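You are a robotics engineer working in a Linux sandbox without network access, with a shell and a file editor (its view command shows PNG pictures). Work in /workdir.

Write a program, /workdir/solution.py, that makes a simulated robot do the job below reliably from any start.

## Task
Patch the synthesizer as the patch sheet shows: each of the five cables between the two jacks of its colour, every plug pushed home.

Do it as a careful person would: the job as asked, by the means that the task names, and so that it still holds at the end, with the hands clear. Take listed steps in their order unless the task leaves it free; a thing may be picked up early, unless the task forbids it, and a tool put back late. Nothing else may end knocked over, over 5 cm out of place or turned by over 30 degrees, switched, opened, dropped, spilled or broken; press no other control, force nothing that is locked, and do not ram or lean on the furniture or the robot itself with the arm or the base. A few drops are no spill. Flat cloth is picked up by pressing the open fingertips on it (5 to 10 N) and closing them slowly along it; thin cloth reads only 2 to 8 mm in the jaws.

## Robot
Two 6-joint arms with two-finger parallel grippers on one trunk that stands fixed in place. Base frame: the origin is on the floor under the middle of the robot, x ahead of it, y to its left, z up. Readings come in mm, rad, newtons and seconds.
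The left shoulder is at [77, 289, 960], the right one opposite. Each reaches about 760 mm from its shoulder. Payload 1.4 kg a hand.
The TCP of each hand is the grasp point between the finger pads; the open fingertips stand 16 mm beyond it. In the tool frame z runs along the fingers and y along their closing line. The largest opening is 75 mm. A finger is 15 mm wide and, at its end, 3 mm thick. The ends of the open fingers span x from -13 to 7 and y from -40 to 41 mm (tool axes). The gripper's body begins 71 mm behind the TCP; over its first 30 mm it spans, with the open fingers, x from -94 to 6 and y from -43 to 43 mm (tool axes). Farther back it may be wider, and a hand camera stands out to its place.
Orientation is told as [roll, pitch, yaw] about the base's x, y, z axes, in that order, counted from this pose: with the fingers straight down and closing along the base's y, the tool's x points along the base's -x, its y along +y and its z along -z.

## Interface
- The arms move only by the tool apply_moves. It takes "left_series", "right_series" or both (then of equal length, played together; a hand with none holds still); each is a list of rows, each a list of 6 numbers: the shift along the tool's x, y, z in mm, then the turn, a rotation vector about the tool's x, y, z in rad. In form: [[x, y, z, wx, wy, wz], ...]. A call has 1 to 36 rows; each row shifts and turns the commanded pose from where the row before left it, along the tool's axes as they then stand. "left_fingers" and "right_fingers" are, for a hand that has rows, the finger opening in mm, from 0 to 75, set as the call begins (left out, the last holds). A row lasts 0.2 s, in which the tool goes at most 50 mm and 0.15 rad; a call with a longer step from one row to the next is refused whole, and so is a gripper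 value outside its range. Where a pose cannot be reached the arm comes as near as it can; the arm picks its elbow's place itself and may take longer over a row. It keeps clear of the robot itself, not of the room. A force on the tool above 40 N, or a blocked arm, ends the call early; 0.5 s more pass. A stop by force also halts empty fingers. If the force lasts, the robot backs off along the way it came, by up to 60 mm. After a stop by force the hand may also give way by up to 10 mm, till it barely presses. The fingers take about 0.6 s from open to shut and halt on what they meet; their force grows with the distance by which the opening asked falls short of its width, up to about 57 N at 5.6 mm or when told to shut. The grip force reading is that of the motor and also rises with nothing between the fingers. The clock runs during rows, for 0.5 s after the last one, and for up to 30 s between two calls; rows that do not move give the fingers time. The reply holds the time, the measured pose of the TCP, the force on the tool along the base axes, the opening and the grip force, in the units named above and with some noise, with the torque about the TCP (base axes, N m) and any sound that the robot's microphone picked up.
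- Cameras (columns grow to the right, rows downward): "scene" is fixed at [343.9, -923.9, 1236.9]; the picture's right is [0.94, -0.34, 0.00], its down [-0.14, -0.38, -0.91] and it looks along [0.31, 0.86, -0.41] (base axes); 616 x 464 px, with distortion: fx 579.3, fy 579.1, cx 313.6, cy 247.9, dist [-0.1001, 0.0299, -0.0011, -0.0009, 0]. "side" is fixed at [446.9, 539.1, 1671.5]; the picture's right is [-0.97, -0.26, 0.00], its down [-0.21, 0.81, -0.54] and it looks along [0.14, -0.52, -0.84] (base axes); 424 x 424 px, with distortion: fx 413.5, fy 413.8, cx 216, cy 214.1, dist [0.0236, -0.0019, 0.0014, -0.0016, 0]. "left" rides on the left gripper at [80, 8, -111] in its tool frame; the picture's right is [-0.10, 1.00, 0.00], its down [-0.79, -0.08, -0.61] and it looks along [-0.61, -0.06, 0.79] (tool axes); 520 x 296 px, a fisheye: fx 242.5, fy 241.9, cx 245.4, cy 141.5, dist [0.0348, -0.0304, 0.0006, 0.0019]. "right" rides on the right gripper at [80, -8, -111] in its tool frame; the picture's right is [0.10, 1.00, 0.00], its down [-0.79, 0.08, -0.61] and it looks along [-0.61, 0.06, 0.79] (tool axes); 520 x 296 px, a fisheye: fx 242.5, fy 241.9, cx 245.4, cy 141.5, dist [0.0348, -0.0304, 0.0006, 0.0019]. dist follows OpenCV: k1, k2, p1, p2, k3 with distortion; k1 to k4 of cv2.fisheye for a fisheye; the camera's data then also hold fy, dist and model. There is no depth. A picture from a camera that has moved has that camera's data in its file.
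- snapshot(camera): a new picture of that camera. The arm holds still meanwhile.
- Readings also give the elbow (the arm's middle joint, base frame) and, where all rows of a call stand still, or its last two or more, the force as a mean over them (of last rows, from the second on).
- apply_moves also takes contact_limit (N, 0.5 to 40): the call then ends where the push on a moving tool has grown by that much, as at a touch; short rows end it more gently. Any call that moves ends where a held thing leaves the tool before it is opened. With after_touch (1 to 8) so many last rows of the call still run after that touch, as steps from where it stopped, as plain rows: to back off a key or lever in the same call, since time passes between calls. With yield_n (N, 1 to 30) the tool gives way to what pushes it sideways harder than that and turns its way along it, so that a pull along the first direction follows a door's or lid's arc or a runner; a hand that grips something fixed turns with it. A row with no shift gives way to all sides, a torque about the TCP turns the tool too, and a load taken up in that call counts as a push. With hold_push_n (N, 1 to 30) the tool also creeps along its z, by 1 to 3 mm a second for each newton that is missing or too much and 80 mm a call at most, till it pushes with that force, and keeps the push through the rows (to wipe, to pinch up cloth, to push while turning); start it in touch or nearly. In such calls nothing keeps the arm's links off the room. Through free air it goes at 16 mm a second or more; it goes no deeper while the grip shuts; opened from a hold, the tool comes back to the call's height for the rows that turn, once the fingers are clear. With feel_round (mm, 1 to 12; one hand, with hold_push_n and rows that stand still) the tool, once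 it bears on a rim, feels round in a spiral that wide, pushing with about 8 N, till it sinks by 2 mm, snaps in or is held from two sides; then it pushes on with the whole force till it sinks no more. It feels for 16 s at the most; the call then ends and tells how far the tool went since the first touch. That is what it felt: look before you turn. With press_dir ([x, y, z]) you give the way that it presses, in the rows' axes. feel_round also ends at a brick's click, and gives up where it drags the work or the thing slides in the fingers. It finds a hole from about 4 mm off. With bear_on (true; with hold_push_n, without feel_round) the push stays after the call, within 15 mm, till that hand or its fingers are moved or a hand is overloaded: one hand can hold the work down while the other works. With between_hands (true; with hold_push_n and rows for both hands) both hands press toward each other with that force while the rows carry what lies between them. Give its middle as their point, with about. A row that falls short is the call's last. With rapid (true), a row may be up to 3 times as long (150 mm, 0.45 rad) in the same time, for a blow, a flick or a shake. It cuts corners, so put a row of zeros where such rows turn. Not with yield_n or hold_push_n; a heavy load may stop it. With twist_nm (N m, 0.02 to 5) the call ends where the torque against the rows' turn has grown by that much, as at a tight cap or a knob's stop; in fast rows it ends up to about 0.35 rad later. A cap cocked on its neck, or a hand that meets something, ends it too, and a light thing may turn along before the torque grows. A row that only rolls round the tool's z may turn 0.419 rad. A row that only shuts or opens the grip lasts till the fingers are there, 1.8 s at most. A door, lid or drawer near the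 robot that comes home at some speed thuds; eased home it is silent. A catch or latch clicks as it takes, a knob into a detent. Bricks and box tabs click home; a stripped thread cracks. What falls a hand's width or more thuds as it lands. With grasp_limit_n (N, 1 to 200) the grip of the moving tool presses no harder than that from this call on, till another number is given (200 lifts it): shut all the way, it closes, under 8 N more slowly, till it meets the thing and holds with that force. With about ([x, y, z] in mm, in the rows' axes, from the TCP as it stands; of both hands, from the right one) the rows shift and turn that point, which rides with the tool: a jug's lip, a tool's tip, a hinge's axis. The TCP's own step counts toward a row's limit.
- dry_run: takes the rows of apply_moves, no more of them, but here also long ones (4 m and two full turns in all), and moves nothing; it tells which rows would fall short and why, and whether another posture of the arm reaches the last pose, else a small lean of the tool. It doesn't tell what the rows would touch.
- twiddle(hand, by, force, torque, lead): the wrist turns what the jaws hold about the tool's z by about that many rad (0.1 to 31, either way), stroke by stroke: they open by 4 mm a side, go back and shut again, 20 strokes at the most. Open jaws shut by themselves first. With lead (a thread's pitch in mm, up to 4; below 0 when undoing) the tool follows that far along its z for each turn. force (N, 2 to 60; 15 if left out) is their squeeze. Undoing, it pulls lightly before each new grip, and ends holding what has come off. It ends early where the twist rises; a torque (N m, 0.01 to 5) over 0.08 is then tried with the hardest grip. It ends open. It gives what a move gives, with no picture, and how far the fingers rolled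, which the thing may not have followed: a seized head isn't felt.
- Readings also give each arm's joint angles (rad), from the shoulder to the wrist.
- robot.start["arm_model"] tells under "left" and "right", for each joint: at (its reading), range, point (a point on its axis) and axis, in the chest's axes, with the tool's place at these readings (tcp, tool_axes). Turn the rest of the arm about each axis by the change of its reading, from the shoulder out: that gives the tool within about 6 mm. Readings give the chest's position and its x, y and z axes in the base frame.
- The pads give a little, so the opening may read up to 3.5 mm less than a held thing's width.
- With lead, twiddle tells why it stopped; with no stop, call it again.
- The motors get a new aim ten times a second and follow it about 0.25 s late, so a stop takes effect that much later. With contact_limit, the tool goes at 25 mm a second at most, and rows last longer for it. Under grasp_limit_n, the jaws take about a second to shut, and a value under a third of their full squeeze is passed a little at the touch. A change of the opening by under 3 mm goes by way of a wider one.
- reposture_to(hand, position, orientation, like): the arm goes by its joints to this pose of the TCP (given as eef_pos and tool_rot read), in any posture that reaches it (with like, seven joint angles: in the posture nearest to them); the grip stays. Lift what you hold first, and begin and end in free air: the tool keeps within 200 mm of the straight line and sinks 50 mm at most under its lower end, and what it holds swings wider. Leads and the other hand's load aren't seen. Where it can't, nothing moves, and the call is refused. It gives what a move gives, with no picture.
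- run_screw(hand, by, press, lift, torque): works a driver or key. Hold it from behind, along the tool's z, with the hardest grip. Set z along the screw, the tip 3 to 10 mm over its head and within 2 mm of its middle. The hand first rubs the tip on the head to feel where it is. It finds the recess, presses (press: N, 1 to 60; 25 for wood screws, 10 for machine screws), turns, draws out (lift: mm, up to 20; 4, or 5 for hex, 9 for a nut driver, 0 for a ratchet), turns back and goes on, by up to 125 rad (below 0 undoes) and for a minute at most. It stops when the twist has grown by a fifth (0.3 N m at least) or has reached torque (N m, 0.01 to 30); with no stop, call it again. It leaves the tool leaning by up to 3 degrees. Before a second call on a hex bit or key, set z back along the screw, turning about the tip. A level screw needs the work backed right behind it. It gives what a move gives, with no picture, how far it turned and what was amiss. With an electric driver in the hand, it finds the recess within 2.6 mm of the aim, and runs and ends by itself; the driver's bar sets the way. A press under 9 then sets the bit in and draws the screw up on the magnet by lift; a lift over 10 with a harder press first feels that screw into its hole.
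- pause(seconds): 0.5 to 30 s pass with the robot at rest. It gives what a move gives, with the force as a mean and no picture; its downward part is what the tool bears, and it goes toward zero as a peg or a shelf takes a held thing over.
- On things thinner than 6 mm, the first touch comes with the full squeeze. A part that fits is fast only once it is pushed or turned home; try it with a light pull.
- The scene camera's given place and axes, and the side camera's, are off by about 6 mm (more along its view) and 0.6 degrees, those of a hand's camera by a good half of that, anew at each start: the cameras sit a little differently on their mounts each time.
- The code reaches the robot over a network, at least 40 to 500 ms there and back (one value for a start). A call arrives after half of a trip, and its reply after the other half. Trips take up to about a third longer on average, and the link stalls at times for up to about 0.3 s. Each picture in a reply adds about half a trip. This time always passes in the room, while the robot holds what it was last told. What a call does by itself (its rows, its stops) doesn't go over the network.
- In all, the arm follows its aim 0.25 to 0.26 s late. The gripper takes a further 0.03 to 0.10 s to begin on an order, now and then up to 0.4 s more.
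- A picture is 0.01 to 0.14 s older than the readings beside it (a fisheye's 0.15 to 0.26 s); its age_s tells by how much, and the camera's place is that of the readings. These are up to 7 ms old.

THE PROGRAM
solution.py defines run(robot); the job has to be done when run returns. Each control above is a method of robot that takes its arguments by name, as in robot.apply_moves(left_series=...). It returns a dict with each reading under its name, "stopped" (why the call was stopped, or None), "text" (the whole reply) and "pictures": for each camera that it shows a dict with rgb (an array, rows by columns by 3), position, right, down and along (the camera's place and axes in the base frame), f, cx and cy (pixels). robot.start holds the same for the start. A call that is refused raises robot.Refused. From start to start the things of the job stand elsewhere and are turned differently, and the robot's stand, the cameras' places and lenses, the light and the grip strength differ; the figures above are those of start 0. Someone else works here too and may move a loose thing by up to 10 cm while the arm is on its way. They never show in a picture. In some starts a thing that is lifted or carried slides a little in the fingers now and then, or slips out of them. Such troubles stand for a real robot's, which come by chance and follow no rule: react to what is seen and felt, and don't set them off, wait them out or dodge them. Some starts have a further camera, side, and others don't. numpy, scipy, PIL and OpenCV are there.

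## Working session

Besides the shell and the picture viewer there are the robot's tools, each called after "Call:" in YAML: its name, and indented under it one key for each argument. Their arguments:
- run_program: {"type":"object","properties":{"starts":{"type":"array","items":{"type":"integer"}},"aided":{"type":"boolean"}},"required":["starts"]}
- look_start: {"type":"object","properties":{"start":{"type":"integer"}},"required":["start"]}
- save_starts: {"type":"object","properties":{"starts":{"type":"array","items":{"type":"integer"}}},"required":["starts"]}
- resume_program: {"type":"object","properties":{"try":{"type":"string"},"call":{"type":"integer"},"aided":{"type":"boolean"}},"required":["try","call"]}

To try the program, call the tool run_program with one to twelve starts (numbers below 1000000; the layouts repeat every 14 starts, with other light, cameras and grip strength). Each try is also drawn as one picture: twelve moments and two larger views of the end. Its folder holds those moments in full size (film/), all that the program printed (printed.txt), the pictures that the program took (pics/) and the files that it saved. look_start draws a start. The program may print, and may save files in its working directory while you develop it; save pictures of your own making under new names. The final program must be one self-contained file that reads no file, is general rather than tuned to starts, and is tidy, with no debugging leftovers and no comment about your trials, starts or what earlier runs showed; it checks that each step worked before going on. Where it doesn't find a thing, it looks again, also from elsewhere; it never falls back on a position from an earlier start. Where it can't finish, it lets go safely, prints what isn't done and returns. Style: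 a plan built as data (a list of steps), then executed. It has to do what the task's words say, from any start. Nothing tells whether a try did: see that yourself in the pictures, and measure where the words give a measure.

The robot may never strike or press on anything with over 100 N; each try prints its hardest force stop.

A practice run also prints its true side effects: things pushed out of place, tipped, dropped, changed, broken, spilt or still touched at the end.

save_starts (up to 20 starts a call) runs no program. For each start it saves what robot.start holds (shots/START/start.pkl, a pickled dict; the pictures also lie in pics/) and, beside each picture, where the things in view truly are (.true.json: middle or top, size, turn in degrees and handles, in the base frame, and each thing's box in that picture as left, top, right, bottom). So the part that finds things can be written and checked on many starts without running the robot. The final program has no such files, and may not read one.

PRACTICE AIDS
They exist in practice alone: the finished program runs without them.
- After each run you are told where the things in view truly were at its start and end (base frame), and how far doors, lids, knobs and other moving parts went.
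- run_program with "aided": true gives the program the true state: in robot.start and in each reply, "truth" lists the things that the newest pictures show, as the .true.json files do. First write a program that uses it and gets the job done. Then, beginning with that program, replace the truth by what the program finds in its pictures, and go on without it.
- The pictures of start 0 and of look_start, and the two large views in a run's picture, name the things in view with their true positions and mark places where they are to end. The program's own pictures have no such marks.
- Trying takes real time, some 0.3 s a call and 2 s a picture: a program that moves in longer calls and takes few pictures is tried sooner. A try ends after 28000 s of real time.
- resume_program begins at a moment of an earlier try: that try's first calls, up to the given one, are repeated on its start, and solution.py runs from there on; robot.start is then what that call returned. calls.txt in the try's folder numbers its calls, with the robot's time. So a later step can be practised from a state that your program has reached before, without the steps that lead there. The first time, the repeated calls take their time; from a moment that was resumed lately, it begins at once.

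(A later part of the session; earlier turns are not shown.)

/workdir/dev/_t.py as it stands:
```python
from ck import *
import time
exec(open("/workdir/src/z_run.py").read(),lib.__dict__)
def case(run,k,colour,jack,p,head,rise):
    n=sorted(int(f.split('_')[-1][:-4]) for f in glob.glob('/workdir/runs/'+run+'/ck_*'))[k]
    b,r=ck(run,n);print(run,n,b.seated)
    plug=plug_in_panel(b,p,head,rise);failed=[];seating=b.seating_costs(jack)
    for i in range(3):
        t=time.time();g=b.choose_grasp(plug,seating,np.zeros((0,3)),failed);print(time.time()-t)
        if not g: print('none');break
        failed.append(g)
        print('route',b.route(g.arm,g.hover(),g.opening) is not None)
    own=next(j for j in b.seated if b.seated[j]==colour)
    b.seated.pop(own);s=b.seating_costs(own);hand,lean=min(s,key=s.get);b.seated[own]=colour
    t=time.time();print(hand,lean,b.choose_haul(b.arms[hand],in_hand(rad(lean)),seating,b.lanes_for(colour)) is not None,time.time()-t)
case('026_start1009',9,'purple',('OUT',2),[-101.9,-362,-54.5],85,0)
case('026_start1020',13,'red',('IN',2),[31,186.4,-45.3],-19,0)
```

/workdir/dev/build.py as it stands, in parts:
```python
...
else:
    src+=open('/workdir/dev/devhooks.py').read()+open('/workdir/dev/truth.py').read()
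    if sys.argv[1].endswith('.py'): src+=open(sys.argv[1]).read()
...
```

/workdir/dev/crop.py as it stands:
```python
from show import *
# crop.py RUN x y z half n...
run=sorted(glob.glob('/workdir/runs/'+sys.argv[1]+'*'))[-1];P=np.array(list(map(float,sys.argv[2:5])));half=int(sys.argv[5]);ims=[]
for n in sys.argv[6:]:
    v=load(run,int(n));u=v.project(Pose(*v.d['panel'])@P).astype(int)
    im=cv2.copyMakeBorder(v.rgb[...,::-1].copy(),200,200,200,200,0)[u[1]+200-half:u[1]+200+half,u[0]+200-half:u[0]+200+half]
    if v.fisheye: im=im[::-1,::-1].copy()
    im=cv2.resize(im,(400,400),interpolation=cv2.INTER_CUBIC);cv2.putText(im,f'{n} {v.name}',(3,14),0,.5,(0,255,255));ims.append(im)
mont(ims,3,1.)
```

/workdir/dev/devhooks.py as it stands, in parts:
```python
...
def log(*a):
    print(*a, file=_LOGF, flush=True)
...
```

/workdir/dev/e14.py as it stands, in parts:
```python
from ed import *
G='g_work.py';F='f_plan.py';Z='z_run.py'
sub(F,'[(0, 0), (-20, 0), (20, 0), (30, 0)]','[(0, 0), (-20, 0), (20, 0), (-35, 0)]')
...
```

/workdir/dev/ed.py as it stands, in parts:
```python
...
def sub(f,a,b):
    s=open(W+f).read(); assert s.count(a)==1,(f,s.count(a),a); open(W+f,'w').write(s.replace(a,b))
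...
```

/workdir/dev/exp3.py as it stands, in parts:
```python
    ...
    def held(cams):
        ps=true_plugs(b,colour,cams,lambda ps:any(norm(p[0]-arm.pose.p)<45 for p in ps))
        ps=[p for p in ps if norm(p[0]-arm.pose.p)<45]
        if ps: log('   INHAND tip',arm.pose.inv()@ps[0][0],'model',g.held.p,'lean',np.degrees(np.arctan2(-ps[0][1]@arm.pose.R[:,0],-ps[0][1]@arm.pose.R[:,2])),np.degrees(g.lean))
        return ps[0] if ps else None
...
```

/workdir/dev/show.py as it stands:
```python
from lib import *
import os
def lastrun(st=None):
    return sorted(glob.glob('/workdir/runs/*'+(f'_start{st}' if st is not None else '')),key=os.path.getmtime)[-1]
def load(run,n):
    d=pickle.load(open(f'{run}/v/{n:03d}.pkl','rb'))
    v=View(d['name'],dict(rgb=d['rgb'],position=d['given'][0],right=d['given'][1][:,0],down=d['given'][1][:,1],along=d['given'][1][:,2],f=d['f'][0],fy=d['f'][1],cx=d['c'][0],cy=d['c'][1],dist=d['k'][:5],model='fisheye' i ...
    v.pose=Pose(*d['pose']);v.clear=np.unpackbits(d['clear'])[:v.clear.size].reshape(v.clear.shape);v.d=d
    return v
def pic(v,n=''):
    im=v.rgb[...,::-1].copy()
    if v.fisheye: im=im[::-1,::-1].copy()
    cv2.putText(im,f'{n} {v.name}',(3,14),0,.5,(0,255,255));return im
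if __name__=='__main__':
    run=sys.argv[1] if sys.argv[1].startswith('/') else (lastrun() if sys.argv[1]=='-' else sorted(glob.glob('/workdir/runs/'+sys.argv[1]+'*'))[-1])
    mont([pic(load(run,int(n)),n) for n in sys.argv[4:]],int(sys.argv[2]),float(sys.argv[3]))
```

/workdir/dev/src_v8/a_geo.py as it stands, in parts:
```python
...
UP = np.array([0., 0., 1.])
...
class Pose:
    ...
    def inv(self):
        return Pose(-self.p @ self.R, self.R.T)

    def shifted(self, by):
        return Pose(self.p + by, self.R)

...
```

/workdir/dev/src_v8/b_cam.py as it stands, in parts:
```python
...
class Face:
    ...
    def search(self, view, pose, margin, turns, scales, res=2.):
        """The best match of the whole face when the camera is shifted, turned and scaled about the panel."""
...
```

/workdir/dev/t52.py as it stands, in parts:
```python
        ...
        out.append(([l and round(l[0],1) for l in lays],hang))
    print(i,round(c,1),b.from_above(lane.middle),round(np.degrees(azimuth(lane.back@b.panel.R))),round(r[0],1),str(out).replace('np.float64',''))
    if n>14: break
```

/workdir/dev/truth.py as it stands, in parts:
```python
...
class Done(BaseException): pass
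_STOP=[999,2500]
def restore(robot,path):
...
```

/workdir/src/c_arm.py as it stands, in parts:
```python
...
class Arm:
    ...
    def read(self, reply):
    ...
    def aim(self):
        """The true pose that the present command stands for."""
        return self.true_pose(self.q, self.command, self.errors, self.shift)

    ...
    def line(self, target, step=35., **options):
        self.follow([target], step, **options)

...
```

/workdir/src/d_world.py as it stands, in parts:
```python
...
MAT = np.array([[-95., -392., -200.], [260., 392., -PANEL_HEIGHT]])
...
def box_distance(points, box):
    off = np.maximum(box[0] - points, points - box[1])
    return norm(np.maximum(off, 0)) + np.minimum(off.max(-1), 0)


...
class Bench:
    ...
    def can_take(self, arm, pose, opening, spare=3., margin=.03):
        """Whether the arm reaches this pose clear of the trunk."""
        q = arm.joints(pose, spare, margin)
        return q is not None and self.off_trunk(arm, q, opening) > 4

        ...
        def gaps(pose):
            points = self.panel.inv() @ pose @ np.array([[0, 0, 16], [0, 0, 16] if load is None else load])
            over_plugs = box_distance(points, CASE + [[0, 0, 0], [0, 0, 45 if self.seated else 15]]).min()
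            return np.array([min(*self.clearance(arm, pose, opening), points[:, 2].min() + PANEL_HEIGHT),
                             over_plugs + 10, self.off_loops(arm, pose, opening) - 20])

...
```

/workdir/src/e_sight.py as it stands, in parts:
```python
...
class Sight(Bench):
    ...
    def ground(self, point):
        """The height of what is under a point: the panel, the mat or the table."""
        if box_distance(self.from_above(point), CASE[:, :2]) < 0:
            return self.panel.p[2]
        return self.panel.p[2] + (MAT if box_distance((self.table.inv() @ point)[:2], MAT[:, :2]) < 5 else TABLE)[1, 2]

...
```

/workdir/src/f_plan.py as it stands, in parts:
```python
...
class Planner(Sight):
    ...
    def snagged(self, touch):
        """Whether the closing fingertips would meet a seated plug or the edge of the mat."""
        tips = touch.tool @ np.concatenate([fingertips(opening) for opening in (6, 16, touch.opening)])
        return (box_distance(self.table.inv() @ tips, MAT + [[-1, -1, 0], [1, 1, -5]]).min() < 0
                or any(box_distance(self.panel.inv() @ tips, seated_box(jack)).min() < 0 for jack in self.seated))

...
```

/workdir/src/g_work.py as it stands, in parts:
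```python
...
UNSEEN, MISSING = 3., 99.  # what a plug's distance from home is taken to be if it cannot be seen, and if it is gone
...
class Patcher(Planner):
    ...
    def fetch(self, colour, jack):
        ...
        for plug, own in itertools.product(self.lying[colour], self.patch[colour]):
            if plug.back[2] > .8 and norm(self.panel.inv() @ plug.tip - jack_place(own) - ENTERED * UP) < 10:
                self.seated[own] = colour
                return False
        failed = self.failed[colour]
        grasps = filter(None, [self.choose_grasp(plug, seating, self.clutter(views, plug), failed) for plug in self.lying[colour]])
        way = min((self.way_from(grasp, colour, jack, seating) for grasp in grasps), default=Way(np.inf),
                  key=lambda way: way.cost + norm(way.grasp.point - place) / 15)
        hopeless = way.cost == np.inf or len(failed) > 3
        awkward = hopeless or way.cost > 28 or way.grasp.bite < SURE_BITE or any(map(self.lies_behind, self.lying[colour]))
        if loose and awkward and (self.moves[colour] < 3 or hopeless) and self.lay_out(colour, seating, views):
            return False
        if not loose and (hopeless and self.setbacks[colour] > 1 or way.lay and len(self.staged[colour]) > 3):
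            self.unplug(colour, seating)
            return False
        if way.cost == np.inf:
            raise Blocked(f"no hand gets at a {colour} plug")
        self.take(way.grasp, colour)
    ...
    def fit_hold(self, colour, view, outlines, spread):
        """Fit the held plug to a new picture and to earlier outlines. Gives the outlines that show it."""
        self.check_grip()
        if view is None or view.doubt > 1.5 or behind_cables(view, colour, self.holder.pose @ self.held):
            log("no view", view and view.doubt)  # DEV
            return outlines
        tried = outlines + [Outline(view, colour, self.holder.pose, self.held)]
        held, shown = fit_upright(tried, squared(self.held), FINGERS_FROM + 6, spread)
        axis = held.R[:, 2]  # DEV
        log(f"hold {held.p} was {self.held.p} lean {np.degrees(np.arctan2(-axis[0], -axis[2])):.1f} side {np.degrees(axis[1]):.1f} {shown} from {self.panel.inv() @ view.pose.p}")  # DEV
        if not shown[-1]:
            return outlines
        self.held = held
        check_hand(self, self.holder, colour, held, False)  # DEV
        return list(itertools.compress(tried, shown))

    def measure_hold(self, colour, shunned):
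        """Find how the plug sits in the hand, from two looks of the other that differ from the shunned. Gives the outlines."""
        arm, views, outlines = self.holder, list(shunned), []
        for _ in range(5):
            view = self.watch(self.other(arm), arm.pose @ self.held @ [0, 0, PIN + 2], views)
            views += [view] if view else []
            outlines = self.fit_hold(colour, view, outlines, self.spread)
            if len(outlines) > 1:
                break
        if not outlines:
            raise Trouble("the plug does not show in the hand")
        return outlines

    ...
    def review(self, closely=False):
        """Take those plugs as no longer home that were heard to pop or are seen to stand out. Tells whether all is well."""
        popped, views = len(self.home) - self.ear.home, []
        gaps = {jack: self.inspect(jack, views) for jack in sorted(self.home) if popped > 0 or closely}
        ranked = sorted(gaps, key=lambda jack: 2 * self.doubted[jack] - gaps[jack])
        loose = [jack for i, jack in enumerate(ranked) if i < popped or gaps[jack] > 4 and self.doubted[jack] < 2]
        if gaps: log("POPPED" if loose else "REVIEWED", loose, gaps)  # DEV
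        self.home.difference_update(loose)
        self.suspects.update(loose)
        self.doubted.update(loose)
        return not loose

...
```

```bash
cd /workdir; python - <<'E'
import glob,re
for f in sorted(glob.glob('runs/026_*/log.txt')):
    L=open(f).read().splitlines();steps=[];t=0
    for l in L:
        m=re.search(r' t=([\d.]+)',l)
        if m:t=float(m.group(1))
        if l.startswith('====='): steps.append(dict(text=l[10:],t=t,ly=None,ev=[]))
        elif steps:
            s=steps[-1]
            if l.startswith('LYING'): s['ly']=re.findall(r'\[([-\d. ]+)\] head (-?\d+) rise (-?\d+)',l)
            if l.startswith('PIN 0') or l.startswith('PIN -3.5'): s['ev'].append('R')
            if l.startswith('TROUBLE'): s['ev'].append('T')
            if 'heard: snap' in l and 'TEXT' in l: s['ev'].append('snap')
    print(f[5:18])
    last=None
    for s,n in zip(steps,steps[1:]+[dict(t=t)]):
        if s['text']==last and 'T' in s['ev'] and 'snap' not in s['ev']: continue
        last=s['text']
        print('   ',s['text'].replace('a ','').replace(' plug into','').replace(' jack','')[:22].ljust(22),int(n['t']-s['t']),' | '.join(','.join(str(round(float(x))) for x in p.split())+f' h{h} r{r}' for p,h,r in s['ly'] or []),' '.join(dict.fromkeys(s['ev'])))
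E
```

```text
026_start1008
    the purple cable out f 59 163,-76,-46 h92 r-0 | 206,-76,-46 h92 r-0 
    the purple cable out f 93 152,-4,-46 h107 r0 | 194,-6,-46 h105 r-0 
    the purple cable out f 80 -62,-47,6 h91 r0 | 0,-39,6 h88 r0 
    the purple cable out f 12 -75,-501,-55 h12 r-0 | -52,-535,-52 h33 r16 
    green OUT 5            84 -50,-217,-46 h-1 r-0 | -50,-261,-46 h-1 r-0 snap
    blue IN 5              81 -50,-312,-46 h-0 r-0 | -50,-356,-46 h-1 r-0 snap
    blue OUT 4             83 -62,-300,-46 h62 r0 snap
    green IN 4             78 -22,-216,-42 h31 r19 snap
    purple IN 6            95 -48,-534,-52 h33 r16 | -73,-499,-55 h12 r-0 snap
    purple OUT 3           98 6,-386,-46 h100 r0 snap
    yellow OUT 1           91 -50,218,-46 h0 r-0 | -49,262,-46 h0 r-0 snap
    yellow IN 1            112 -52,262,-46 h-32 r-0 snap
    red OUT 2              86 -49,357,-46 h-0 r-0 | -49,313,-46 h-0 r-0 snap
    red IN 3               80 -50,247,-41 h-38 r21 snap
    look at all plugs      34  
026_start1009
    the purple cable out f 89 163,-76,-46 h91 r-0 | 207,-76,-46 h92 r-0 
    the purple cable out f 19 11,-419,-55 h-43 r-0 | -7,-504,-52 h8 r14 
    green OUT 5            91 -50,-261,-46 h-1 r-0 | -50,-218,-46 h-0 r-0 snap
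    blue IN 5              74 -50,-312,-46 h-0 r-0 | -50,-356,-46 h-0 r-0 snap
    blue OUT 4             97 -58,-298,-45 h61 r0 snap
    green IN 4             97 -53,-254,-46 h41 r0 snap
    purple IN 6            113 -8,-505,-52 h8 r17 | 12,-419,-55 h-43 r-0 snap
    purple OUT 3           51 -102,-362,-54 h85 r0 T
    yellow OUT 1           116 -49,218,-46 h0 r-0 | -50,262,-46 h0 r-0 snap
    yellow IN 1            145 -24,236,-46 h-32 r0 R snap
    purple OUT 3           45 -102,-371,-55 h91 r0 T
    red OUT 2              95 -50,312,-46 h1 r-0 | -49,356,-46 h0 r-0 snap
    purple OUT 3           48 -103,-374,-54 h91 r0 T
    red IN 3               101 -51,267,-46 h-44 r0 snap
    look at all plugs      40  
026_start1011
026_start1012
    the purple cable out f 60 163,-76,-46 h92 r-0 | 206,-76,-46 h91 r-0 
    the purple cable out f 86 144,49,-45 h108 r0 | 181,50,-46 h105 r0 
    the purple cable out f 84 5,53,6 h-90 r0 | -55,49,6 h-96 r0 
    the purple cable out f 19 -21,-474,-54 h-72 r-0 | -18,-510,-51 h6 r18 
    green OUT 5            135 -50,-261,-46 h0 r-0 | -49,-218,-46 h1 r-0 snap
    blue IN 5              92 -49,-312,-46 h-0 r-0 | -50,-356,-46 h-1 r-0 snap
    blue OUT 4             97 -61,-308,-45 h62 r0 snap
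    green IN 4             98 -56,-250,-46 h41 r-0 snap
    purple IN 6            149 -20,-472,-54 h-73 r-0 | -16,-509,-51 h5 r17 T
    purple IN 6            63  snap
    purple OUT 3           104 -60,-256,-42 h122 r14 T
    purple OUT 3           145 -52,-250,-45 h111 r0 R snap
    yellow OUT 1           98 -85,50,-24 h-53 r38 | -22,82,6 h-79 r0 snap
    yellow IN 1            50 -85,49,-25 h-37 r59 T
    red OUT 2              101 -50,356,-46 h0 r-0 | -50,312,-46 h-0 r0 snap
    red IN 3               98 -50,245,-46 h-38 r0 snap
    yellow IN 1            58 -88,38,-29 h0 r58 T
    yellow IN 1            107 -88,40,-29 h-3 r59 snap
    look at all plugs      49  
026_start1014
    the purple cable out f 94 162,-76,-46 h92 r-0 | 206,-76,-46 h92 r-0 
    the purple cable out f 19 26,-401,-53 h-32 r-8 | 9,-513,-52 h-21 r15 
    green OUT 5            92 -50,-261,-46 h-0 r-0 | -50,-218,-46 h-0 r-0 snap
    blue IN 5              91 -50,-312,-46 h0 r-0 | -50,-356,-46 h-0 r-0 snap
    blue OUT 4             78 -58,-304,-45 h62 r0 snap
    green IN 4             94 -26,-222,-41 h32 r21 snap
    purple IN 6            105 26,-400,-53 h-32 r-8 | 11,-512,-52 h-20 r15 R T
    yellow OUT 1           87 -50,261,-46 h0 r0 | -50,218,-46 h1 r0 snap
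    yellow IN 1            109 -32,237,-46 h-32 r0 R snap
    purple IN 6            162 282,156,-42 h-38 r-22 T
    red OUT 2              90 -50,355,-46 h0 r-0 | -50,312,-46 h-0 r-0 snap
    purple OUT 3           51 285,154,-43 h-38 r-26 T
026_start1016
    the purple cable out f 0  
    green OUT 5            91 -50,-217,-46 h-0 r-0 | -50,-261,-46 h0 r-0 snap
    blue IN 5              84 -46,-355,-45 h0 r-0 | -46,-312,-45 h1 r-0 snap
    blue OUT 4             167 -15,-241,-39 h59 r23 snap
    green IN 4             96 -47,-258,-46 h40 r-0 snap
    purple IN 6            82 164,-76,-46 h90 r0 | 208,-76,-46 h91 r0 
    purple IN 6            83 66,-274,-45 h-30 r0 | 45,-348,-45 h-40 r-0 snap
    purple OUT 3           107 24,-351,-45 h84 r0 T
    purple OUT 3           186 -81,-291,-45 h26 r0 
    yellow OUT 1           117 -53,218,-46 h4 r-0 | -56,262,-46 h4 r-0 R snap
    yellow IN 1            111 -58,258,-46 h-28 r0 R snap
    red OUT 2              122 -60,312,-46 h2 r0 | -63,356,-46 h3 r0 R snap
    red IN 3               212  
    red IN 3               110 50,-314,-45 h-46 r-0 | 61,-403,-52 h92 r8 snap
    red OUT 2              107 -44,-138,21 h85 r50 snap
    look at all plugs      36  
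026_start1017
    the purple cable out f 57 163,-76,-46 h92 r0 | 206,-76,-46 h92 r0 
    the purple cable out f 77 148,22,-45 h105 r0 | 187,22,-46 h105 r0 
    the purple cable out f 71 -5,79,6 h-88 r0 | -44,68,6 h-102 r0 
    the purple cable out f 17 10,-472,-54 h-73 r-0 | 3,-502,-52 h12 r13 
    green OUT 5            78 -50,-261,-46 h-1 r-0 | -50,-218,-46 h-0 r-0 snap
    blue IN 5              74 -50,-356,-46 h-0 r-0 | -50,-312,-46 h-0 r-0 snap
    blue OUT 4             86 -58,-304,-46 h62 r0 snap
    green IN 4             80 -60,-247,-46 h42 r-0 snap
    purple IN 6            178 11,-473,-54 h-73 r-0 | 3,-502,-52 h12 r12 R snap
    purple OUT 3           83 -23,-132,17 h150 r31 T
    purple IN 6            26  T
    yellow OUT 1           82 -50,217,-46 h0 r-0 | -50,261,-46 h0 r-0 snap
    yellow IN 1            69 -48,248,-46 h-29 r0 snap
    purple OUT 3           132 -11,9,6 h76 r-0 snap
    purple IN 6            55 -28,-9,10 h131 r14 T
    purple IN 6            111 -17,-15,9 h123 r16 snap
    red OUT 2              96 -51,355,-46 h0 r-0 | -50,311,-46 h0 r-0 snap
    red IN 3               156 -53,243,-39 h-58 r27 T
    red IN 3               171 -63,22,6 h-11 r0 R snap
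    look at all plugs      38  
    yellow OUT 1           132  
    look at all plugs      67  
026_start1019
    the purple cable out f 89 163,-76,-46 h91 r0 | 207,-76,-46 h92 r0 
    the purple cable out f 13 -17,-426,-55 h-20 r-0 | -36,-511,-52 h-29 r17 
    green OUT 5            72 -50,-262,-46 h0 r-0 | -50,-218,-46 h0 r-0 snap
    blue IN 5              74 -50,-356,-46 h-1 r-0 | -50,-313,-46 h-1 r-0 snap
    blue OUT 4             69 -57,-295,-45 h60 r0 snap
    green IN 4             93 -61,-250,-46 h41 r-0 snap
    purple IN 6            163 -38,-508,-51 h-29 r17 | -17,-424,-55 h-19 r-0 R snap
    purple OUT 3           91 -59,-311,-46 h106 r0 snap
    yellow OUT 1           77 -49,218,-46 h0 r-0 | -49,262,-46 h0 r-0 snap
    yellow IN 1            71 -59,244,-46 h-22 r0 snap
    red OUT 2              103 -50,356,-46 h0 r-0 | -50,312,-46 h-0 r-0 snap
    red IN 3               163 -52,246,-46 h-35 r0 R snap
    look at all plugs      39  
026_start1020
    the purple cable out f 0  
    green OUT 5            122 -49,-217,-46 h0 r-0 | -50,-261,-46 h0 r-0 R snap
    blue IN 5              119 -49,-312,-46 h2 r-0 | -49,-355,-46 h2 r-0 R snap
    blue OUT 4             96 -55,-330,-46 h70 r-0 snap
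    green IN 4             142 -54,-260,-46 h42 r0 R snap
    purple IN 6            100 164,-76,-46 h90 r-0 | 208,-76,-46 h90 r-0 
    purple IN 6            150 -50,-312,-44 h-21 r-8 | 30,-100,6 h-67 r0 R snap
    purple OUT 3           168 31,-102,6 h-102 r0 R snap
    yellow OUT 1           91 -49,261,-46 h1 r-0 | -49,218,-46 h1 r-0 snap
    yellow IN 1            100 -50,262,-46 h-31 r0 T
    yellow IN 1            25  snap
    red OUT 2              188 -48,312,-46 h1 r-0 | -43,356,-45 h0 r-0 snap
    red IN 3               47 31,186,-45 h-19 r0 T
    look at all plugs      23  
026_start1021
    the purple cable out f 91 164,-76,-46 h92 r-0 | 207,-76,-46 h91 r-0 
    the purple cable out f 14 -15,-503,-52 h10 r14 | 0,-429,-55 h-37 r-0 
    green OUT 5            108 -50,-262,-46 h-1 r-0 | -50,-218,-46 h-1 r-0 snap
    blue IN 5              85 -50,-313,-46 h-1 r-0 | -50,-357,-46 h-1 r-0 snap
    blue OUT 4             83 -60,-287,-45 h59 r0 snap
    green IN 4             88 -54,-254,-46 h37 r-0 snap
    purple IN 6            105 0,-431,-55 h-36 r-0 | -15,-504,-52 h10 r13 snap
    purple OUT 3           97 -46,-396,-48 h76 r12 snap
    yellow OUT 1           86 -49,262,-46 h0 r-0 | -49,218,-46 h0 r-0 snap
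    yellow IN 1            81 -58,259,-46 h-30 r-0 snap
    red OUT 2              97 -50,313,-46 h0 r0 | -47,357,-46 h0 r-0 snap
    red IN 3               89 -56,239,-42 h-32 r19 snap
    look at all plugs      38  
026_start1030
    the purple cable out f 0  
    green OUT 5            107 -50,-261,-46 h-0 r-0 | -50,-217,-46 h-1 r-0 snap
    blue IN 5              83 -49,-313,-45 h0 r-0 | -47,-357,-45 h-0 r-0 snap
    blue OUT 4             188 -28,-271,-41 h64 r18 T
    blue OUT 4             197 24,-30,10 h5 r17 R snap
    green IN 4             106 -53,-261,-46 h40 r-0 T
    green IN 4             121 -8,-309,-46 h91 r0 snap T
    green OUT 5            33  T
    blue OUT 4             26  T
    green OUT 5            42 -2,-181,-46 h-7 r0 T
    blue OUT 4             147  T
026_start1034
    the purple cable out f 0  
    green OUT 5            128 -50,-262,-46 h1 r-0 R snap
    blue IN 5              128 -51,-312,-46 h2 r-0 | -51,-356,-46 h2 r0 R snap
    blue OUT 4             93 -57,-324,-45 h69 r-0 snap
    green IN 4             175 -52,-203,-45 h18 r0 R snap
    purple IN 6            104 164,-76,-46 h90 r-0 | 208,-76,-46 h90 r-0 
    purple IN 6            135 -49,-309,-44 h-52 r-7 R snap
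    purple OUT 3           200 98,-177,-36 h-119 r6 T
    purple OUT 3           253  
    purple IN 6            100 -44,-334,-44 h-78 r-9 | -5,-144,6 h-73 r-0 snap
    purple OUT 3           37 -66,-341,-46 h34 r-0 T
    purple OUT 3           140 -63,-308,-46 h6 r0 R snap
    yellow OUT 1           113 -50,218,-46 h1 r-0 | -49,262,-45 h0 r-0 snap
    yellow IN 1            118 -52,262,-46 h-28 r-0 snap
    red OUT 2              168 -50,356,-45 h0 r-0 | -50,312,-46 h1 r-0 snap T
    red IN 3               61 46,184,-25 h-47 r60 T
    red IN 3               100 49,180,-26 h-55 r60 
    red OUT 2              110 -29,303,-46 h-64 r0 | -9,464,-54 h-47 r-0 snap
    red IN 3               95 6,281,-46 h-59 r-0 snap
    look at all plugs      54  
```

```bash
cd /workdir; grep "^gap\|^POPPED\|^REVIEWED\|^=====\|heard\|^TROUBLE" runs/026_start1017/log.txt | tail -48 | cut -c1-250; for r in runs/026_*; do grep "^REVIEWED" $r/log.txt | tail -1 | sed 's/np.float64//g' | grep -o ": (\?-\?[0-9]*\.[0-9]" | tr -d ':(\n'; echo; done
```

```text
gap ('IN', 2) -5.4 evidence -2.00 of 2
gap ('IN', 2) -2.6 evidence -3.00 of 3
TROUBLE the plug does not go home 
========= a red plug into IN jack 3
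gap ('IN', 2) -4.9 evidence -2.00 of 2
gap ('IN', 2) -3.2 evidence -3.00 of 3
TROUBLE the plug does not stand in its jack 
========= a red plug into IN jack 3
   TEXT ['heard: snap']
========= a look at all plugs
gap ('IN', 0) -1.5 evidence 1.42 of 2
gap ('IN', 2) -0.4 evidence 1.46 of 2
gap ('IN', 3) -2.6 evidence 0.58 of 2
gap ('IN', 3) -1.0 evidence 1.41 of 3
gap ('IN', 4) -0.4 evidence 2.07 of 3
gap ('IN', 5) -5.5 evidence 0.66 of 3
gap ('IN', 5) -2.7 evidence 1.36 of 4
gap ('OUT', 0) -0.0 evidence -1.57 of 4
gap ('OUT', 0) -0.7 evidence -2.52 of 5
gap ('OUT', 1) 1.5 evidence 1.87 of 5
gap ('OUT', 2) 1.5 evidence 1.43 of 5
gap ('OUT', 3) 1.2 evidence 2.60 of 5
gap ('OUT', 4) 1.7 evidence 1.35 of 5
POPPED [('OUT', 0)] {('IN', 0): np.float64(-1.4622436541685602), ('IN', 2): np.float64(-0.37728318762913204), ('IN', 3): np.float64(-0.9908949225458628), ('IN', 4): np.float64(-0.40157326526673387), ('IN', 5): np.float64(-2.653314892907133), ('OUT', 
========= a yellow plug into OUT jack 1
gap ('OUT', 0) -1.5 evidence -0.85 of 2
gap ('OUT', 0) -1.0 evidence -0.92 of 3
gap ('OUT', 0) -0.7 evidence -1.20 of 4
gap ('OUT', 0) 4.1 evidence -0.65 of 2
gap ('OUT', 0) 5.2 evidence -0.42 of 3
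gap ('OUT', 0) 5.8 evidence -1.41 of 4
========= a look at all plugs
gap ('IN', 0) -1.2 evidence 1.20 of 2
gap ('IN', 2) -0.2 evidence 1.50 of 2
gap ('IN', 3) -4.2 evidence 0.97 of 2
gap ('IN', 4) -3.1 evidence 1.39 of 2
gap ('IN', 5) -5.0 evidence 0.60 of 2
gap ('IN', 5) -1.7 evidence 1.19 of 3
gap ('OUT', 0) 5.6 evidence -0.39 of 3
gap ('OUT', 0) 5.2 evidence -1.29 of 4
gap ('OUT', 0) 5.0 evidence -0.83 of 5
gap ('OUT', 0) 5.3 evidence -0.08 of 6
gap ('OUT', 0) 5.1 evidence 0.52 of 7
gap ('OUT', 1) 3.0 evidence 2.23 of 7
gap ('OUT', 2) 1.8 evidence 2.04 of 7
gap ('OUT', 3) 1.4 evidence 2.50 of 7
gap ('OUT', 4) 2.6 evidence 0.74 of 7
REVIEWED [] {('IN', 0): np.float64(-1.1613463284271575), ('IN', 2): np.float64(-0.1655371626568467), ('IN', 3): np.float64(-4.152598146192986), ('IN', 4): np.float64(-3.090651357746083), ('IN', 5): np.float64(-1.7281102197990776), ('OUT', 0): 3.0, ('
 -0.0 0.8 -0.4 0.0 -2.3 0.3 0.7 0.7 0.5 0.4
 -0.3 -0.6 -3.2 -1.5 -2.0 -0.0 1.0 1.6 1.2

 -0.2 -0.8 -2.3 -3.5 -2.1 0.0 0.2 0.9 0.5 0.9

 -0.0 -1.3 -2.2 -1.1 0.7 0.2 1.0 0.2 0.5 2.5
 -1.1 -0.1 -4.1 -3.0 -1.7 3.0 2.9 1.7 1.4 2.5
 -0.4 0.6 -2.4 1.5 -0.9 0.6 1.1 0.9 1.0 1.4
 0.4 -2.5 0.5 0.8 1.0 1.9 1.2 0.9 0.9
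 0.2 0.0 -2.1 1.6 -2.1 0.9 0.8 1.4 0.6 0.4

 1.3 -0.8 0.2 -3.8 1.1 2.3 0.8 1.6 1.2 1.1
```

```bash
cd /workdir; awk '/===== a red plug into IN jack 3/{c++} c==1' runs/026_start1017/log.txt | grep "^hold\|^enter\|^push\|^regrip\|heard\|^mouth\|^grasp\|pic\|^refit\|set down" | cut -c1-170; echo; for r in runs/026_*; do grep "^enter tip\|heard: snap\|^regrip\|^=====\|^mouth" $r/log.txt | awk '/^enter/{gsub(/[][]/," "); s=s sprintf(" %.1f/%.0f",$5,$8)} /^regrip/{s=s" g"} /snap/{s=s" SNAP"} /^=====|^mouth/{if(s)print s; s=""}'; done | tr '\n' ';' | fold -w 220
```

```text
[pic 133 left]
[pic 134 left]
grasp left lean 70 roll -15 skew 0 bite 6.0 direct True cost 2.1 room 15.9 open 28.0 deeper 7.0 clutter 0/18
[pic 135 left]
refit by [-0.5  2.7 -0.3] turn 2 evidence 0.89 [1.  1.  0.  0.9]
set down off by [ 0.4  0.  -1.4  0.4 -0.4 -0.4]
mouth turn 0.0 1.476754093059005
[pic 136 right]
hold [22.2 -1.2 30.3] was [29.3  0.  15.1] lean 50.1 side 0.2 [np.False_] from [-100.1 -256.7  146.7]
[pic 137 right]
hold [29.   4.3 19.1] was [29.3  0.  15.1] lean 58.4 side -1.7 [np.True_] from [-240.8 -108.   121.6]
[pic 138 right]
hold [26.5 10.1 27.5] was [29.   4.3 19.1] lean 40.6 side -3.5 [np.True_, np.True_] from [-191.1 -202.2  161.5]
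[pic 139 right]
hold [26.4  8.6 24.9] was [26.5 10.1 27.5] lean 41.5 side 0.0 [np.True_, np.False_] from [-191.  -202.   161.6]
enter tip [ -3.7   2.7 -10.9] [-2.1  2.9  3. ]
push 5 tip [ -4.8   2.  -12.1] [-1.2  1.7 11. ] 0
regrip [-0.5  1.5 -1.2]
push 5 tip [ -5.6   2.9 -13.2] [ 0.7 -0.4  6.3] 0
push 8 tip [ -5.8   2.5 -14.9] [ 0.1  0.  10. ] 0
push 11 tip [ -5.6   4.2 -16.9] [-1.7  1.1 13.9] 0
push 14 tip [ -5.9   4.4 -17.7] [ 0.2  0.9 16.9] 0
push 17 tip [ -6.8   5.8 -19.6] [-0.8 -0.4 17.6] 0
regrip [-1.2 -0.5 -0.8]
push 5 tip [ -5.4   1.5 -13.9] [ 1.3 -0.4  7.5] 0
push 8 tip [ -4.9   2.5 -15.6] [-1.8  0.7 11.6] 0
push 11 tip [ -4.9   3.6 -17.1] [-0.4 -0.3 12.8] 0
push 14 tip [ -6.2   3.1 -18. ] [ 1.1  0.3 17. ] 0
push 17 tip [ -7.1   5.  -20.1] [ 1.1 -0.7 15.9] 0
regrip [-0.3 -0.2 -0.7]
push 5 tip [ -3.7   3.2 -13.6] [-1.  -0.3  6.2] 0
push 8 tip [ -3.2   3.3 -14.9] [-1.7  1.1 12.5] 0
push 11 tip [ -3.3   4.  -16.9] [-0.4 -0.4 13.3] 0
push 14 tip [ -3.3   4.3 -18.4] [ 0.  -0.4 15.5] 0
push 17 tip [ -5.7   4.8 -20.5] [ 1.8 -1.  15. ] 0
push 20 tip [ -6.1   6.  -21.9] [ 0.7 -0.3 19.5] 0
[pic 140 right]
[pic 141 right]
[pic 142 left]

 -7.7/4 g SNAP; -6.2/3 SNAP; -8.2/3 SNAP; -7.2/4 SNAP; -6.1/4 g SNAP; -7.5/4 g SNAP; -5.3/3 SNAP; -5.9/2 g SNAP; -6.6/2 SNAP; -7.4/3 SNAP; -7.7/3 SNAP; -7.1/4 SNAP; -8.0/3 g SNAP; -2.6/5 -6.7/3 g SNAP; -1.6/8 -7.5/2 g SN
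AP; -4.2/3 -6.1/3 g SNAP; -3.9/13 -8.3/2 SNAP; -6.7/2 SNAP; -2.7/7 -7.6/2 g SNAP; -0.8/8 -0.6/4 -0.1/4 -0.5/4; -5.9/4 g SNAP; -7.9/4 g SNAP; -8.1/3 g SNAP; -8.2/4 SNAP; -6.4/2; SNAP; -7.5/3 SNAP; -7.9/3 SNAP; -5.6/4 SNAP
; -2.2/6 -7.1/2 SNAP; -7.4/1 SNAP; -2.9/9 -6.9/3 g SNAP; -8.7/7 g SNAP; -7.4/3 g SNAP; -6.2/3 g SNAP; -6.8/4 g SNAP; -5.5/3 g SNAP; -6.4/4 g SNAP; -6.4/4 SNAP; -7.2/3 g SNAP; -0.7/8 -0.4/4 -0.4/5 -0.3/4; -2.2/7 -2.2/5 -6
.0/4 g SNAP; -6.9/0 SNAP; -6.4/3 SNAP; -1.5/9 -2.1/10 -1.9/9 -1.9/9; -0.8/7 -0.8/6 -0.9/6 -1.0/7; -3.2/7 -3.2/7 -2.9/7 -2.2/7; -1.1/12 -1.3/12 -1.2/11 -0.9/10; -4.6/3 -7.8/2 g g g; -7.7/3 SNAP; -9.2/5 SNAP; -8.4/4 SNAP; 
-3.5/7 -3.9/5 -3.6/5 -6.8/3 g SNAP; -6.8/6 SNAP; -5.5/3 g SNAP; -6.3/2 SNAP; -8.2/4 SNAP; -5.6/3 SNAP; -7.7/4 SNAP; -8.7/4 SNAP; -5.4/4 SNAP; -8.1/3 g g SNAP; -2.9/10 -6.5/-2 SNAP; -5.4/3 g SNAP; -10.9/3 g g g; -4.2/10 -
3.7/7 -3.4/6 -9.2/1 g SNAP; g g g; -6.9/4 SNAP; -5.3/4 g SNAP; -6.2/4 SNAP; -7.3/3 g SNAP; -7.9/2 SNAP; -8.2/2 SNAP; -6.5/4 SNAP; -6.4/2 SNAP; -3.7/6 -6.4/3 g SNAP; -3.0/8 -3.0/7 -2.9/8 -3.0/8; -7.4/3 SNAP; -6.6/4 SNAP; 
-5.7/4 g SNAP; -5.9/3 g SNAP; -3.3/12 -7.8/2 g SNAP; -3.2/10 -7.7/0 g SNAP; -7.0/2 SNAP; -8.5/3 SNAP; -8.7/3 g; SNAP; -4.2/10 -4.1/6 -4.2/8 -4.3/9; -3.5/8 -3.5/8 -6.5/4 g SNAP; -7.2/3 g SNAP; -5.3/4 g SNAP; -3.2/7 -7.5/2
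 SNAP; -1.7/6 -7.9/2 SNAP; -2.4/10 -4.4/2 -8.6/2 SNAP; -7.2/3 SNAP; -8.6/2 SNAP; -5.8/4 SNAP; -5.5/3 g SNAP; -5.4/4 g SNAP; -8.8/1 g SNAP; -7.5/2 g SNAP; -0.5/15 -0.6/15 -0.7/14 -0.1/15; -0.9/8 -1.0/9 -0.8/9 -0.8/9; -1.9
/9 -1.6/8 -1.3/8 -1.1/6; -5.7/5 g; -5.0/5 SNAP; -5.9/4 SNAP; -8.5/3 SNAP; -6.0/4 SNAP; -8.6/4 SNAP; -7.9/2 SNAP; -3.0/14 -8.0/3 SNAP; -6.6/3 SNAP; -5.4/3 g SNAP; -7.6/3 g SNAP; -4.5/3 -6.9/1 g SNAP; -2.9/5 -3.1/9 -2.9/8 
-3.0/8; -6.3/4 g SNAP; -4.9/0 SNAP; -6.4/4 g SNAP;
```

```bash
cd /workdir/dev; python crop.py 026_start1017 -46 24 25 60 136 137 138 139 140 141; python - <<'E'
import glob,re
import numpy as np
Y=[]
for f in sorted(glob.glob('/workdir/runs/026_*/log.txt')):
    for l in open(f):
        m=re.match(r'hold \[(.*?)\] was .* lean ([\d.-]+) side ([\d.-]+) \[(.*?)\]',l)
        if m and m.group(4).endswith('True_'):
            y=float(m.group(1).split()[1]);Y.append(y)
            if abs(y)>3.5: print(f[-22:],l[:120].strip())
print(len(Y),np.std(Y))
E
```

```text
/026_start1016/log.txt hold [29.  -5.4  9.5] was [29.9 -3.4  9.9] lean 83.7 side -0.3 [np.True_, np.True_] from [-191.1 -210.7  119.9]
/026_start1016/log.txt hold [28.6 -6.2  9.4] was [29.  -5.4  9.5] lean 83.7 side -0.4 [np.True_, np.True_] from [-191.1 -210.4  119.9]
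/026_start1016/log.txt hold [11.9  4.9 20.4] was [14.5  0.8 21.6] lean 58.9 side -1.2 [np.True_, np.True_] from [ 185.9 -124.6  125. ]
/026_start1016/log.txt hold [11.   4.4 25.1] was [ 9.2  1.4 25.9] lean 47.4 side 0.2 [np.True_, np.True_] from [ 187.7 -120.3  123. ]
/026_start1016/log.txt hold [28.8 -3.9 30.8] was [29.  -1.9 26.8] lean 70.4 side 0.6 [np.True_, np.True_] from [-212.1  184.7  124.1]
/026_start1016/log.txt hold [31.5  4.1 30.7] was [28.3  0.  20.8] lean 74.4 side -0.5 [np.True_] from [ 122.8 -203.9  142.2]
/026_start1016/log.txt hold [ 22.2 -11.6  33.9] was [31.5  4.1 30.7] lean 74.4 side 4.0 [np.True_, np.True_] from [ 209.8 -105.6  117.2]
/026_start1016/log.txt hold [29.9 -7.9 21.5] was [ 22.2 -11.6  33.9] lean 74.8 side -0.6 [np.True_] from [ -75.9 -263.1  142.9]
/026_start1017/log.txt hold [29.   4.3 19.1] was [29.3  0.  15.1] lean 58.4 side -1.7 [np.True_] from [-240.8 -108.   121.6]
/026_start1017/log.txt hold [26.5 10.1 27.5] was [29.   4.3 19.1] lean 40.6 side -3.5 [np.True_, np.True_] from [-191.1 -202.2  161.5]
485 1.4910839844264405
```

View /workdir/dev/m.png

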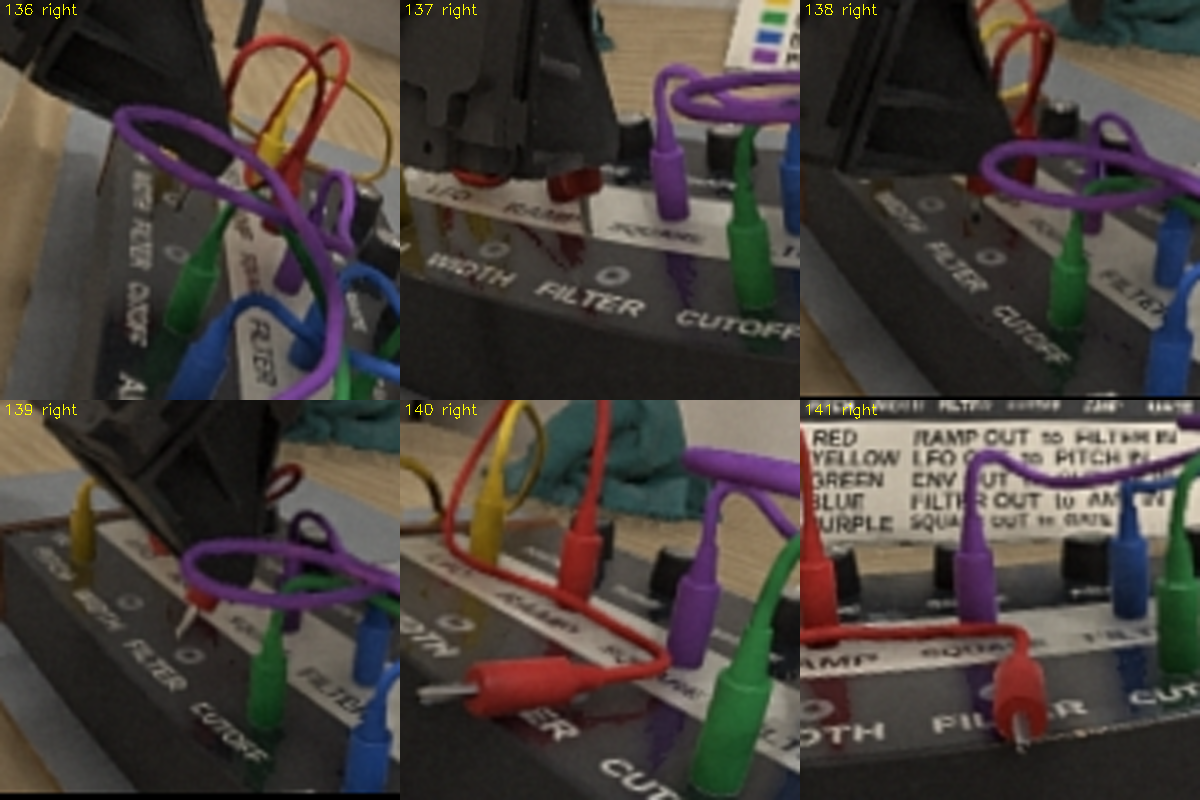

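```bash
cd /workdir/dev; cat > _e.py <<'E'
from ed import *
g='g_work.py'
sub(g,'''        if not shown[-1]:
            return outlines
''','''        if not shown[-1] or abs(held.p[1]) > 5.5:
            return outlines
''')
sub(g,'''        """Find how the plug sits in the hand, from two looks of the other that differ from the shunned. Gives the outlines."""
        arm, views, outlines = self.holder, list(shunned), []
        for _ in range(5):
''','''        """Find how the plug sits in the hand, from two looks of the other that differ from the shunned. Gives the outlines.

        The plug is lifted over the cables if it does not show at first.
        """
        arm, views, outlines = self.holder, list(shunned), []
        for look in range(5):
            if look == 2 + len(outlines) and self.can_take(arm, arm.aim.shifted(40 * UP), 12):
                arm.line(arm.aim.shifted(40 * UP), step=10, rest=3)
                views = [outline.view for outline in outlines]
''')
sub(g,'''            if look == 2 + len(outlines) and self.can_take''','''            if look == 2 and self.can_take''')
sub(g,'''i < popped or gaps[jack] > 4 and self.doubted[jack] < 2]''','''i < popped or 4 < gaps[jack] < MISSING and self.doubted[jack] < 2]''')
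sub(g,'''        hopeless = way.cost == np.inf or len(failed) > 3
''','''        hopeless = way.cost == np.inf or len(failed) > 3 or way.cost > 28 and len(failed) > 0
''')
sub('f_plan.py','''        return (box_distance(self.table.inv() @ tips, MAT + [[-1, -1, 0], [1, 1, -5]]).min() < 0
''','''        give = 1 if self.ground(tips.mean(0)) < self.mat else 5
        return (box_distance(self.table.inv() @ tips, MAT + [[-1, -1, 0], [1, 1, -give]]).min() < 0
''')
s=open('truth.py').read().replace('_STOP=[999,2500]','_STOP=[999,2200]');open('truth.py','w').write(s)
E
python _e.py; sed -i '/^case(.026_start1020/d' _t.py; python _t.py; cat build.py; sed -n '/    def fetch/,/    # -- seating/p' ../src/g_work.py; sed -n '/    def plug_in/,/    def check_all/p' ../src/g_work.py
```

```text
026_start1009 383 {('OUT', 4): 'green', ('IN', 4): 'blue', ('OUT', 3): 'blue', ('IN', 3): 'green', ('IN', 5): 'purple'}
   grasp right lean 70 roll -15 skew 12 bite 3.8 direct True cost 4.7 room 20.8 open 30.0 deeper 0.0 clutter 0/0
0.9215660095214844
route True
   grasp right lean 70 roll -15 skew 12 bite 3.8 direct True cost 9.7 room 20.8 open 30.0 deeper 0.0 clutter 0/0
1.4865858554840088
route True
   grasp right lean 65 roll -20 skew -12 bite 3.1 direct False cost 15.6 room 8.4 open 30.0 deeper 0.0 clutter 0/0
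1.972407341003418
route True
       cheapest 4.9
   haul right at [   6.7 -294.5  -40.9] heading -120 rise 20 roll 0 lean 60 room 47 other [  67.3 -329.5] cost 4.9
right 60 True 0.3645792007446289
import glob,sys,re
src=''.join(open(f).read() for f in sorted(glob.glob('/workdir/src/[a-z]_*.py')))
if sys.argv[1]=='final':
    src=''.join(l for l in src.splitlines(True) if not l.rstrip().endswith('# DEV'))
else:
    src+=open('/workdir/dev/devhooks.py').read()+open('/workdir/dev/truth.py').read()
    if sys.argv[1].endswith('.py'): src+=open(sys.argv[1]).read()
    elif sys.argv[1]=='dev' and len(sys.argv)>2:
        src+=f'\n_STOP[0]={sys.argv[2]}\n'
    elif sys.argv[1]=='resume':
        path=glob.glob(f'/workdir/runs/{sys.argv[2]}*/ck_{sys.argv[3]}.pkl')[0];n=int(sys.argv[4]) if len(sys.argv)>4 else 99
        src+=f'\ndef run(robot):\n    b,order,tries=restore(robot,{path!r})\n    _STOP[0]=sum(tries.values())+{n};_STOP[1]=9999\n    try: work(b,tries)\n    except Done: pass\n    b.free_hands()\n'
    src+='\n_run=run\ndef run(robot):\n    t0=time.process_time()\n    try: _run(Spy(robot))\n    except Done: pass\n    except Exception:\n        import traceback;log(traceback.format_exc());raise\n    finally: log("cpu",time.process_time()-t0)\n'
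compile(src,'solution','exec')
open('/workdir/solution.py','w').write(src)
    def fetch(self, colour, jack):
        """Take a plug so that it can go into the jack, or else make that easier. Tells whether a plug is held."""
        seating, place, loose = self.seating_costs(jack), self.panel @ jack_place(jack), self.anchor(colour) is None
        try:
            views = self.locate(colour)
        except Trouble:
            if loose:
                raise
            self.unplug(colour, seating)
            return False
        for plug, own in itertools.product(self.lying[colour], self.patch[colour]):
            if plug.back[2] > .8 and norm(self.panel.inv() @ plug.tip - jack_place(own) - ENTERED * UP) < 10:
                self.seated[own] = colour
                return False
        failed = self.failed[colour]
        grasps = filter(None, [self.choose_grasp(plug, seating, self.clutter(views, plug), failed) for plug in self.lying[colour]])
        way = min((self.way_from(grasp, colour, jack, seating) for grasp in grasps), default=Way(np.inf),
                  key=lambda way: way.cost + norm(way.grasp.point - place) / 15)
        hopeless = way.cost == np.inf or len(failed) > 3 or way.cost > 28 and len(failed) > 0
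        awkward = hopeless or way.cost > 28 or way.grasp.bite < SURE_BITE or any(map(self.lies_behind, self.lying[colour]))
        if loose and awkward and (self.moves[colour] < 3 or hopeless) and self.lay_out(colour, seating, views):
            return False
        if not loose and (hopeless and self.setbacks[colour] > 1 or way.lay and len(self.staged[colour]) > 3):
            self.unplug(colour, seating)
            return False
        if way.cost == np.inf:
            raise Blocked(f"no hand gets at a {colour} plug")
        self.take(way.grasp, colour)
        if way.relay:
            self.change_hold(way.relay, colour)
        elif way.lay:
            self.staged[colour].append(way.lay.plug.middle)
            self.lay(way.lay, colour)
        return not way.lay

    # -- seating
    def plug_in(self, colour, jack):
        """One try at getting a plug of this colour home in this jack. Tells whether it is; else the cable may lie better."""
        self.checked, before = False, self.ear.snaps
        if jack in self.seated:
            self.seat_again(colour, jack)
        elif self.fetch(colour, jack):
            self.insert(colour, jack)
        else:
            return False
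        snapped = self.ear.snaps > before or self.ear.home > len(self.home)
        if self.strained or not snapped:
            gap, weary = self.inspect(jack, []), self.doubted[jack] > 4
            if not (gap < (4 if weary else 2.6) or gap == UNSEEN) or not (snapped or weary or jack in self.suspects):
                self.doubted[jack] += 1
                raise Trouble("the plug does not go home")
            self.ear.home += weary and not snapped
        self.note_home(jack)
        return True

    def note_home(self, jack):
        colour = self.seated[jack]
        self.home.add(jack)
        self.staged[colour] = []
        if self.home.issuperset(self.patch[colour]):
            self.lying[colour] = []

    def note_empty(self, jack):
        del self.seated[jack]
        self.home.discard(jack)
        self.suspects.discard(jack)

    def review(self, closely=False):
        """Take those plugs as no longer home that were heard to pop or are seen to stand out. Tells whether all is well."""
        popped, views = len(self.home) - self.ear.home, []
        gaps = {jack: self.inspect(jack, views) for jack in sorted(self.home) if popped > 0 or closely}
        ranked = sorted(gaps, key=lambda jack: 2 * self.doubted[jack] - gaps[jack])
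        loose = [jack for i, jack in enumerate(ranked) if i < popped or 4 < gaps[jack] < MISSING and self.doubted[jack] < 2]
        if gaps: log("POPPED" if loose else "REVIEWED", loose, gaps)  # DEV
        self.home.difference_update(loose)
        self.suspects.update(loose)
        self.doubted.update(loose)
        return not loose

    def check_all(self, *_):
```

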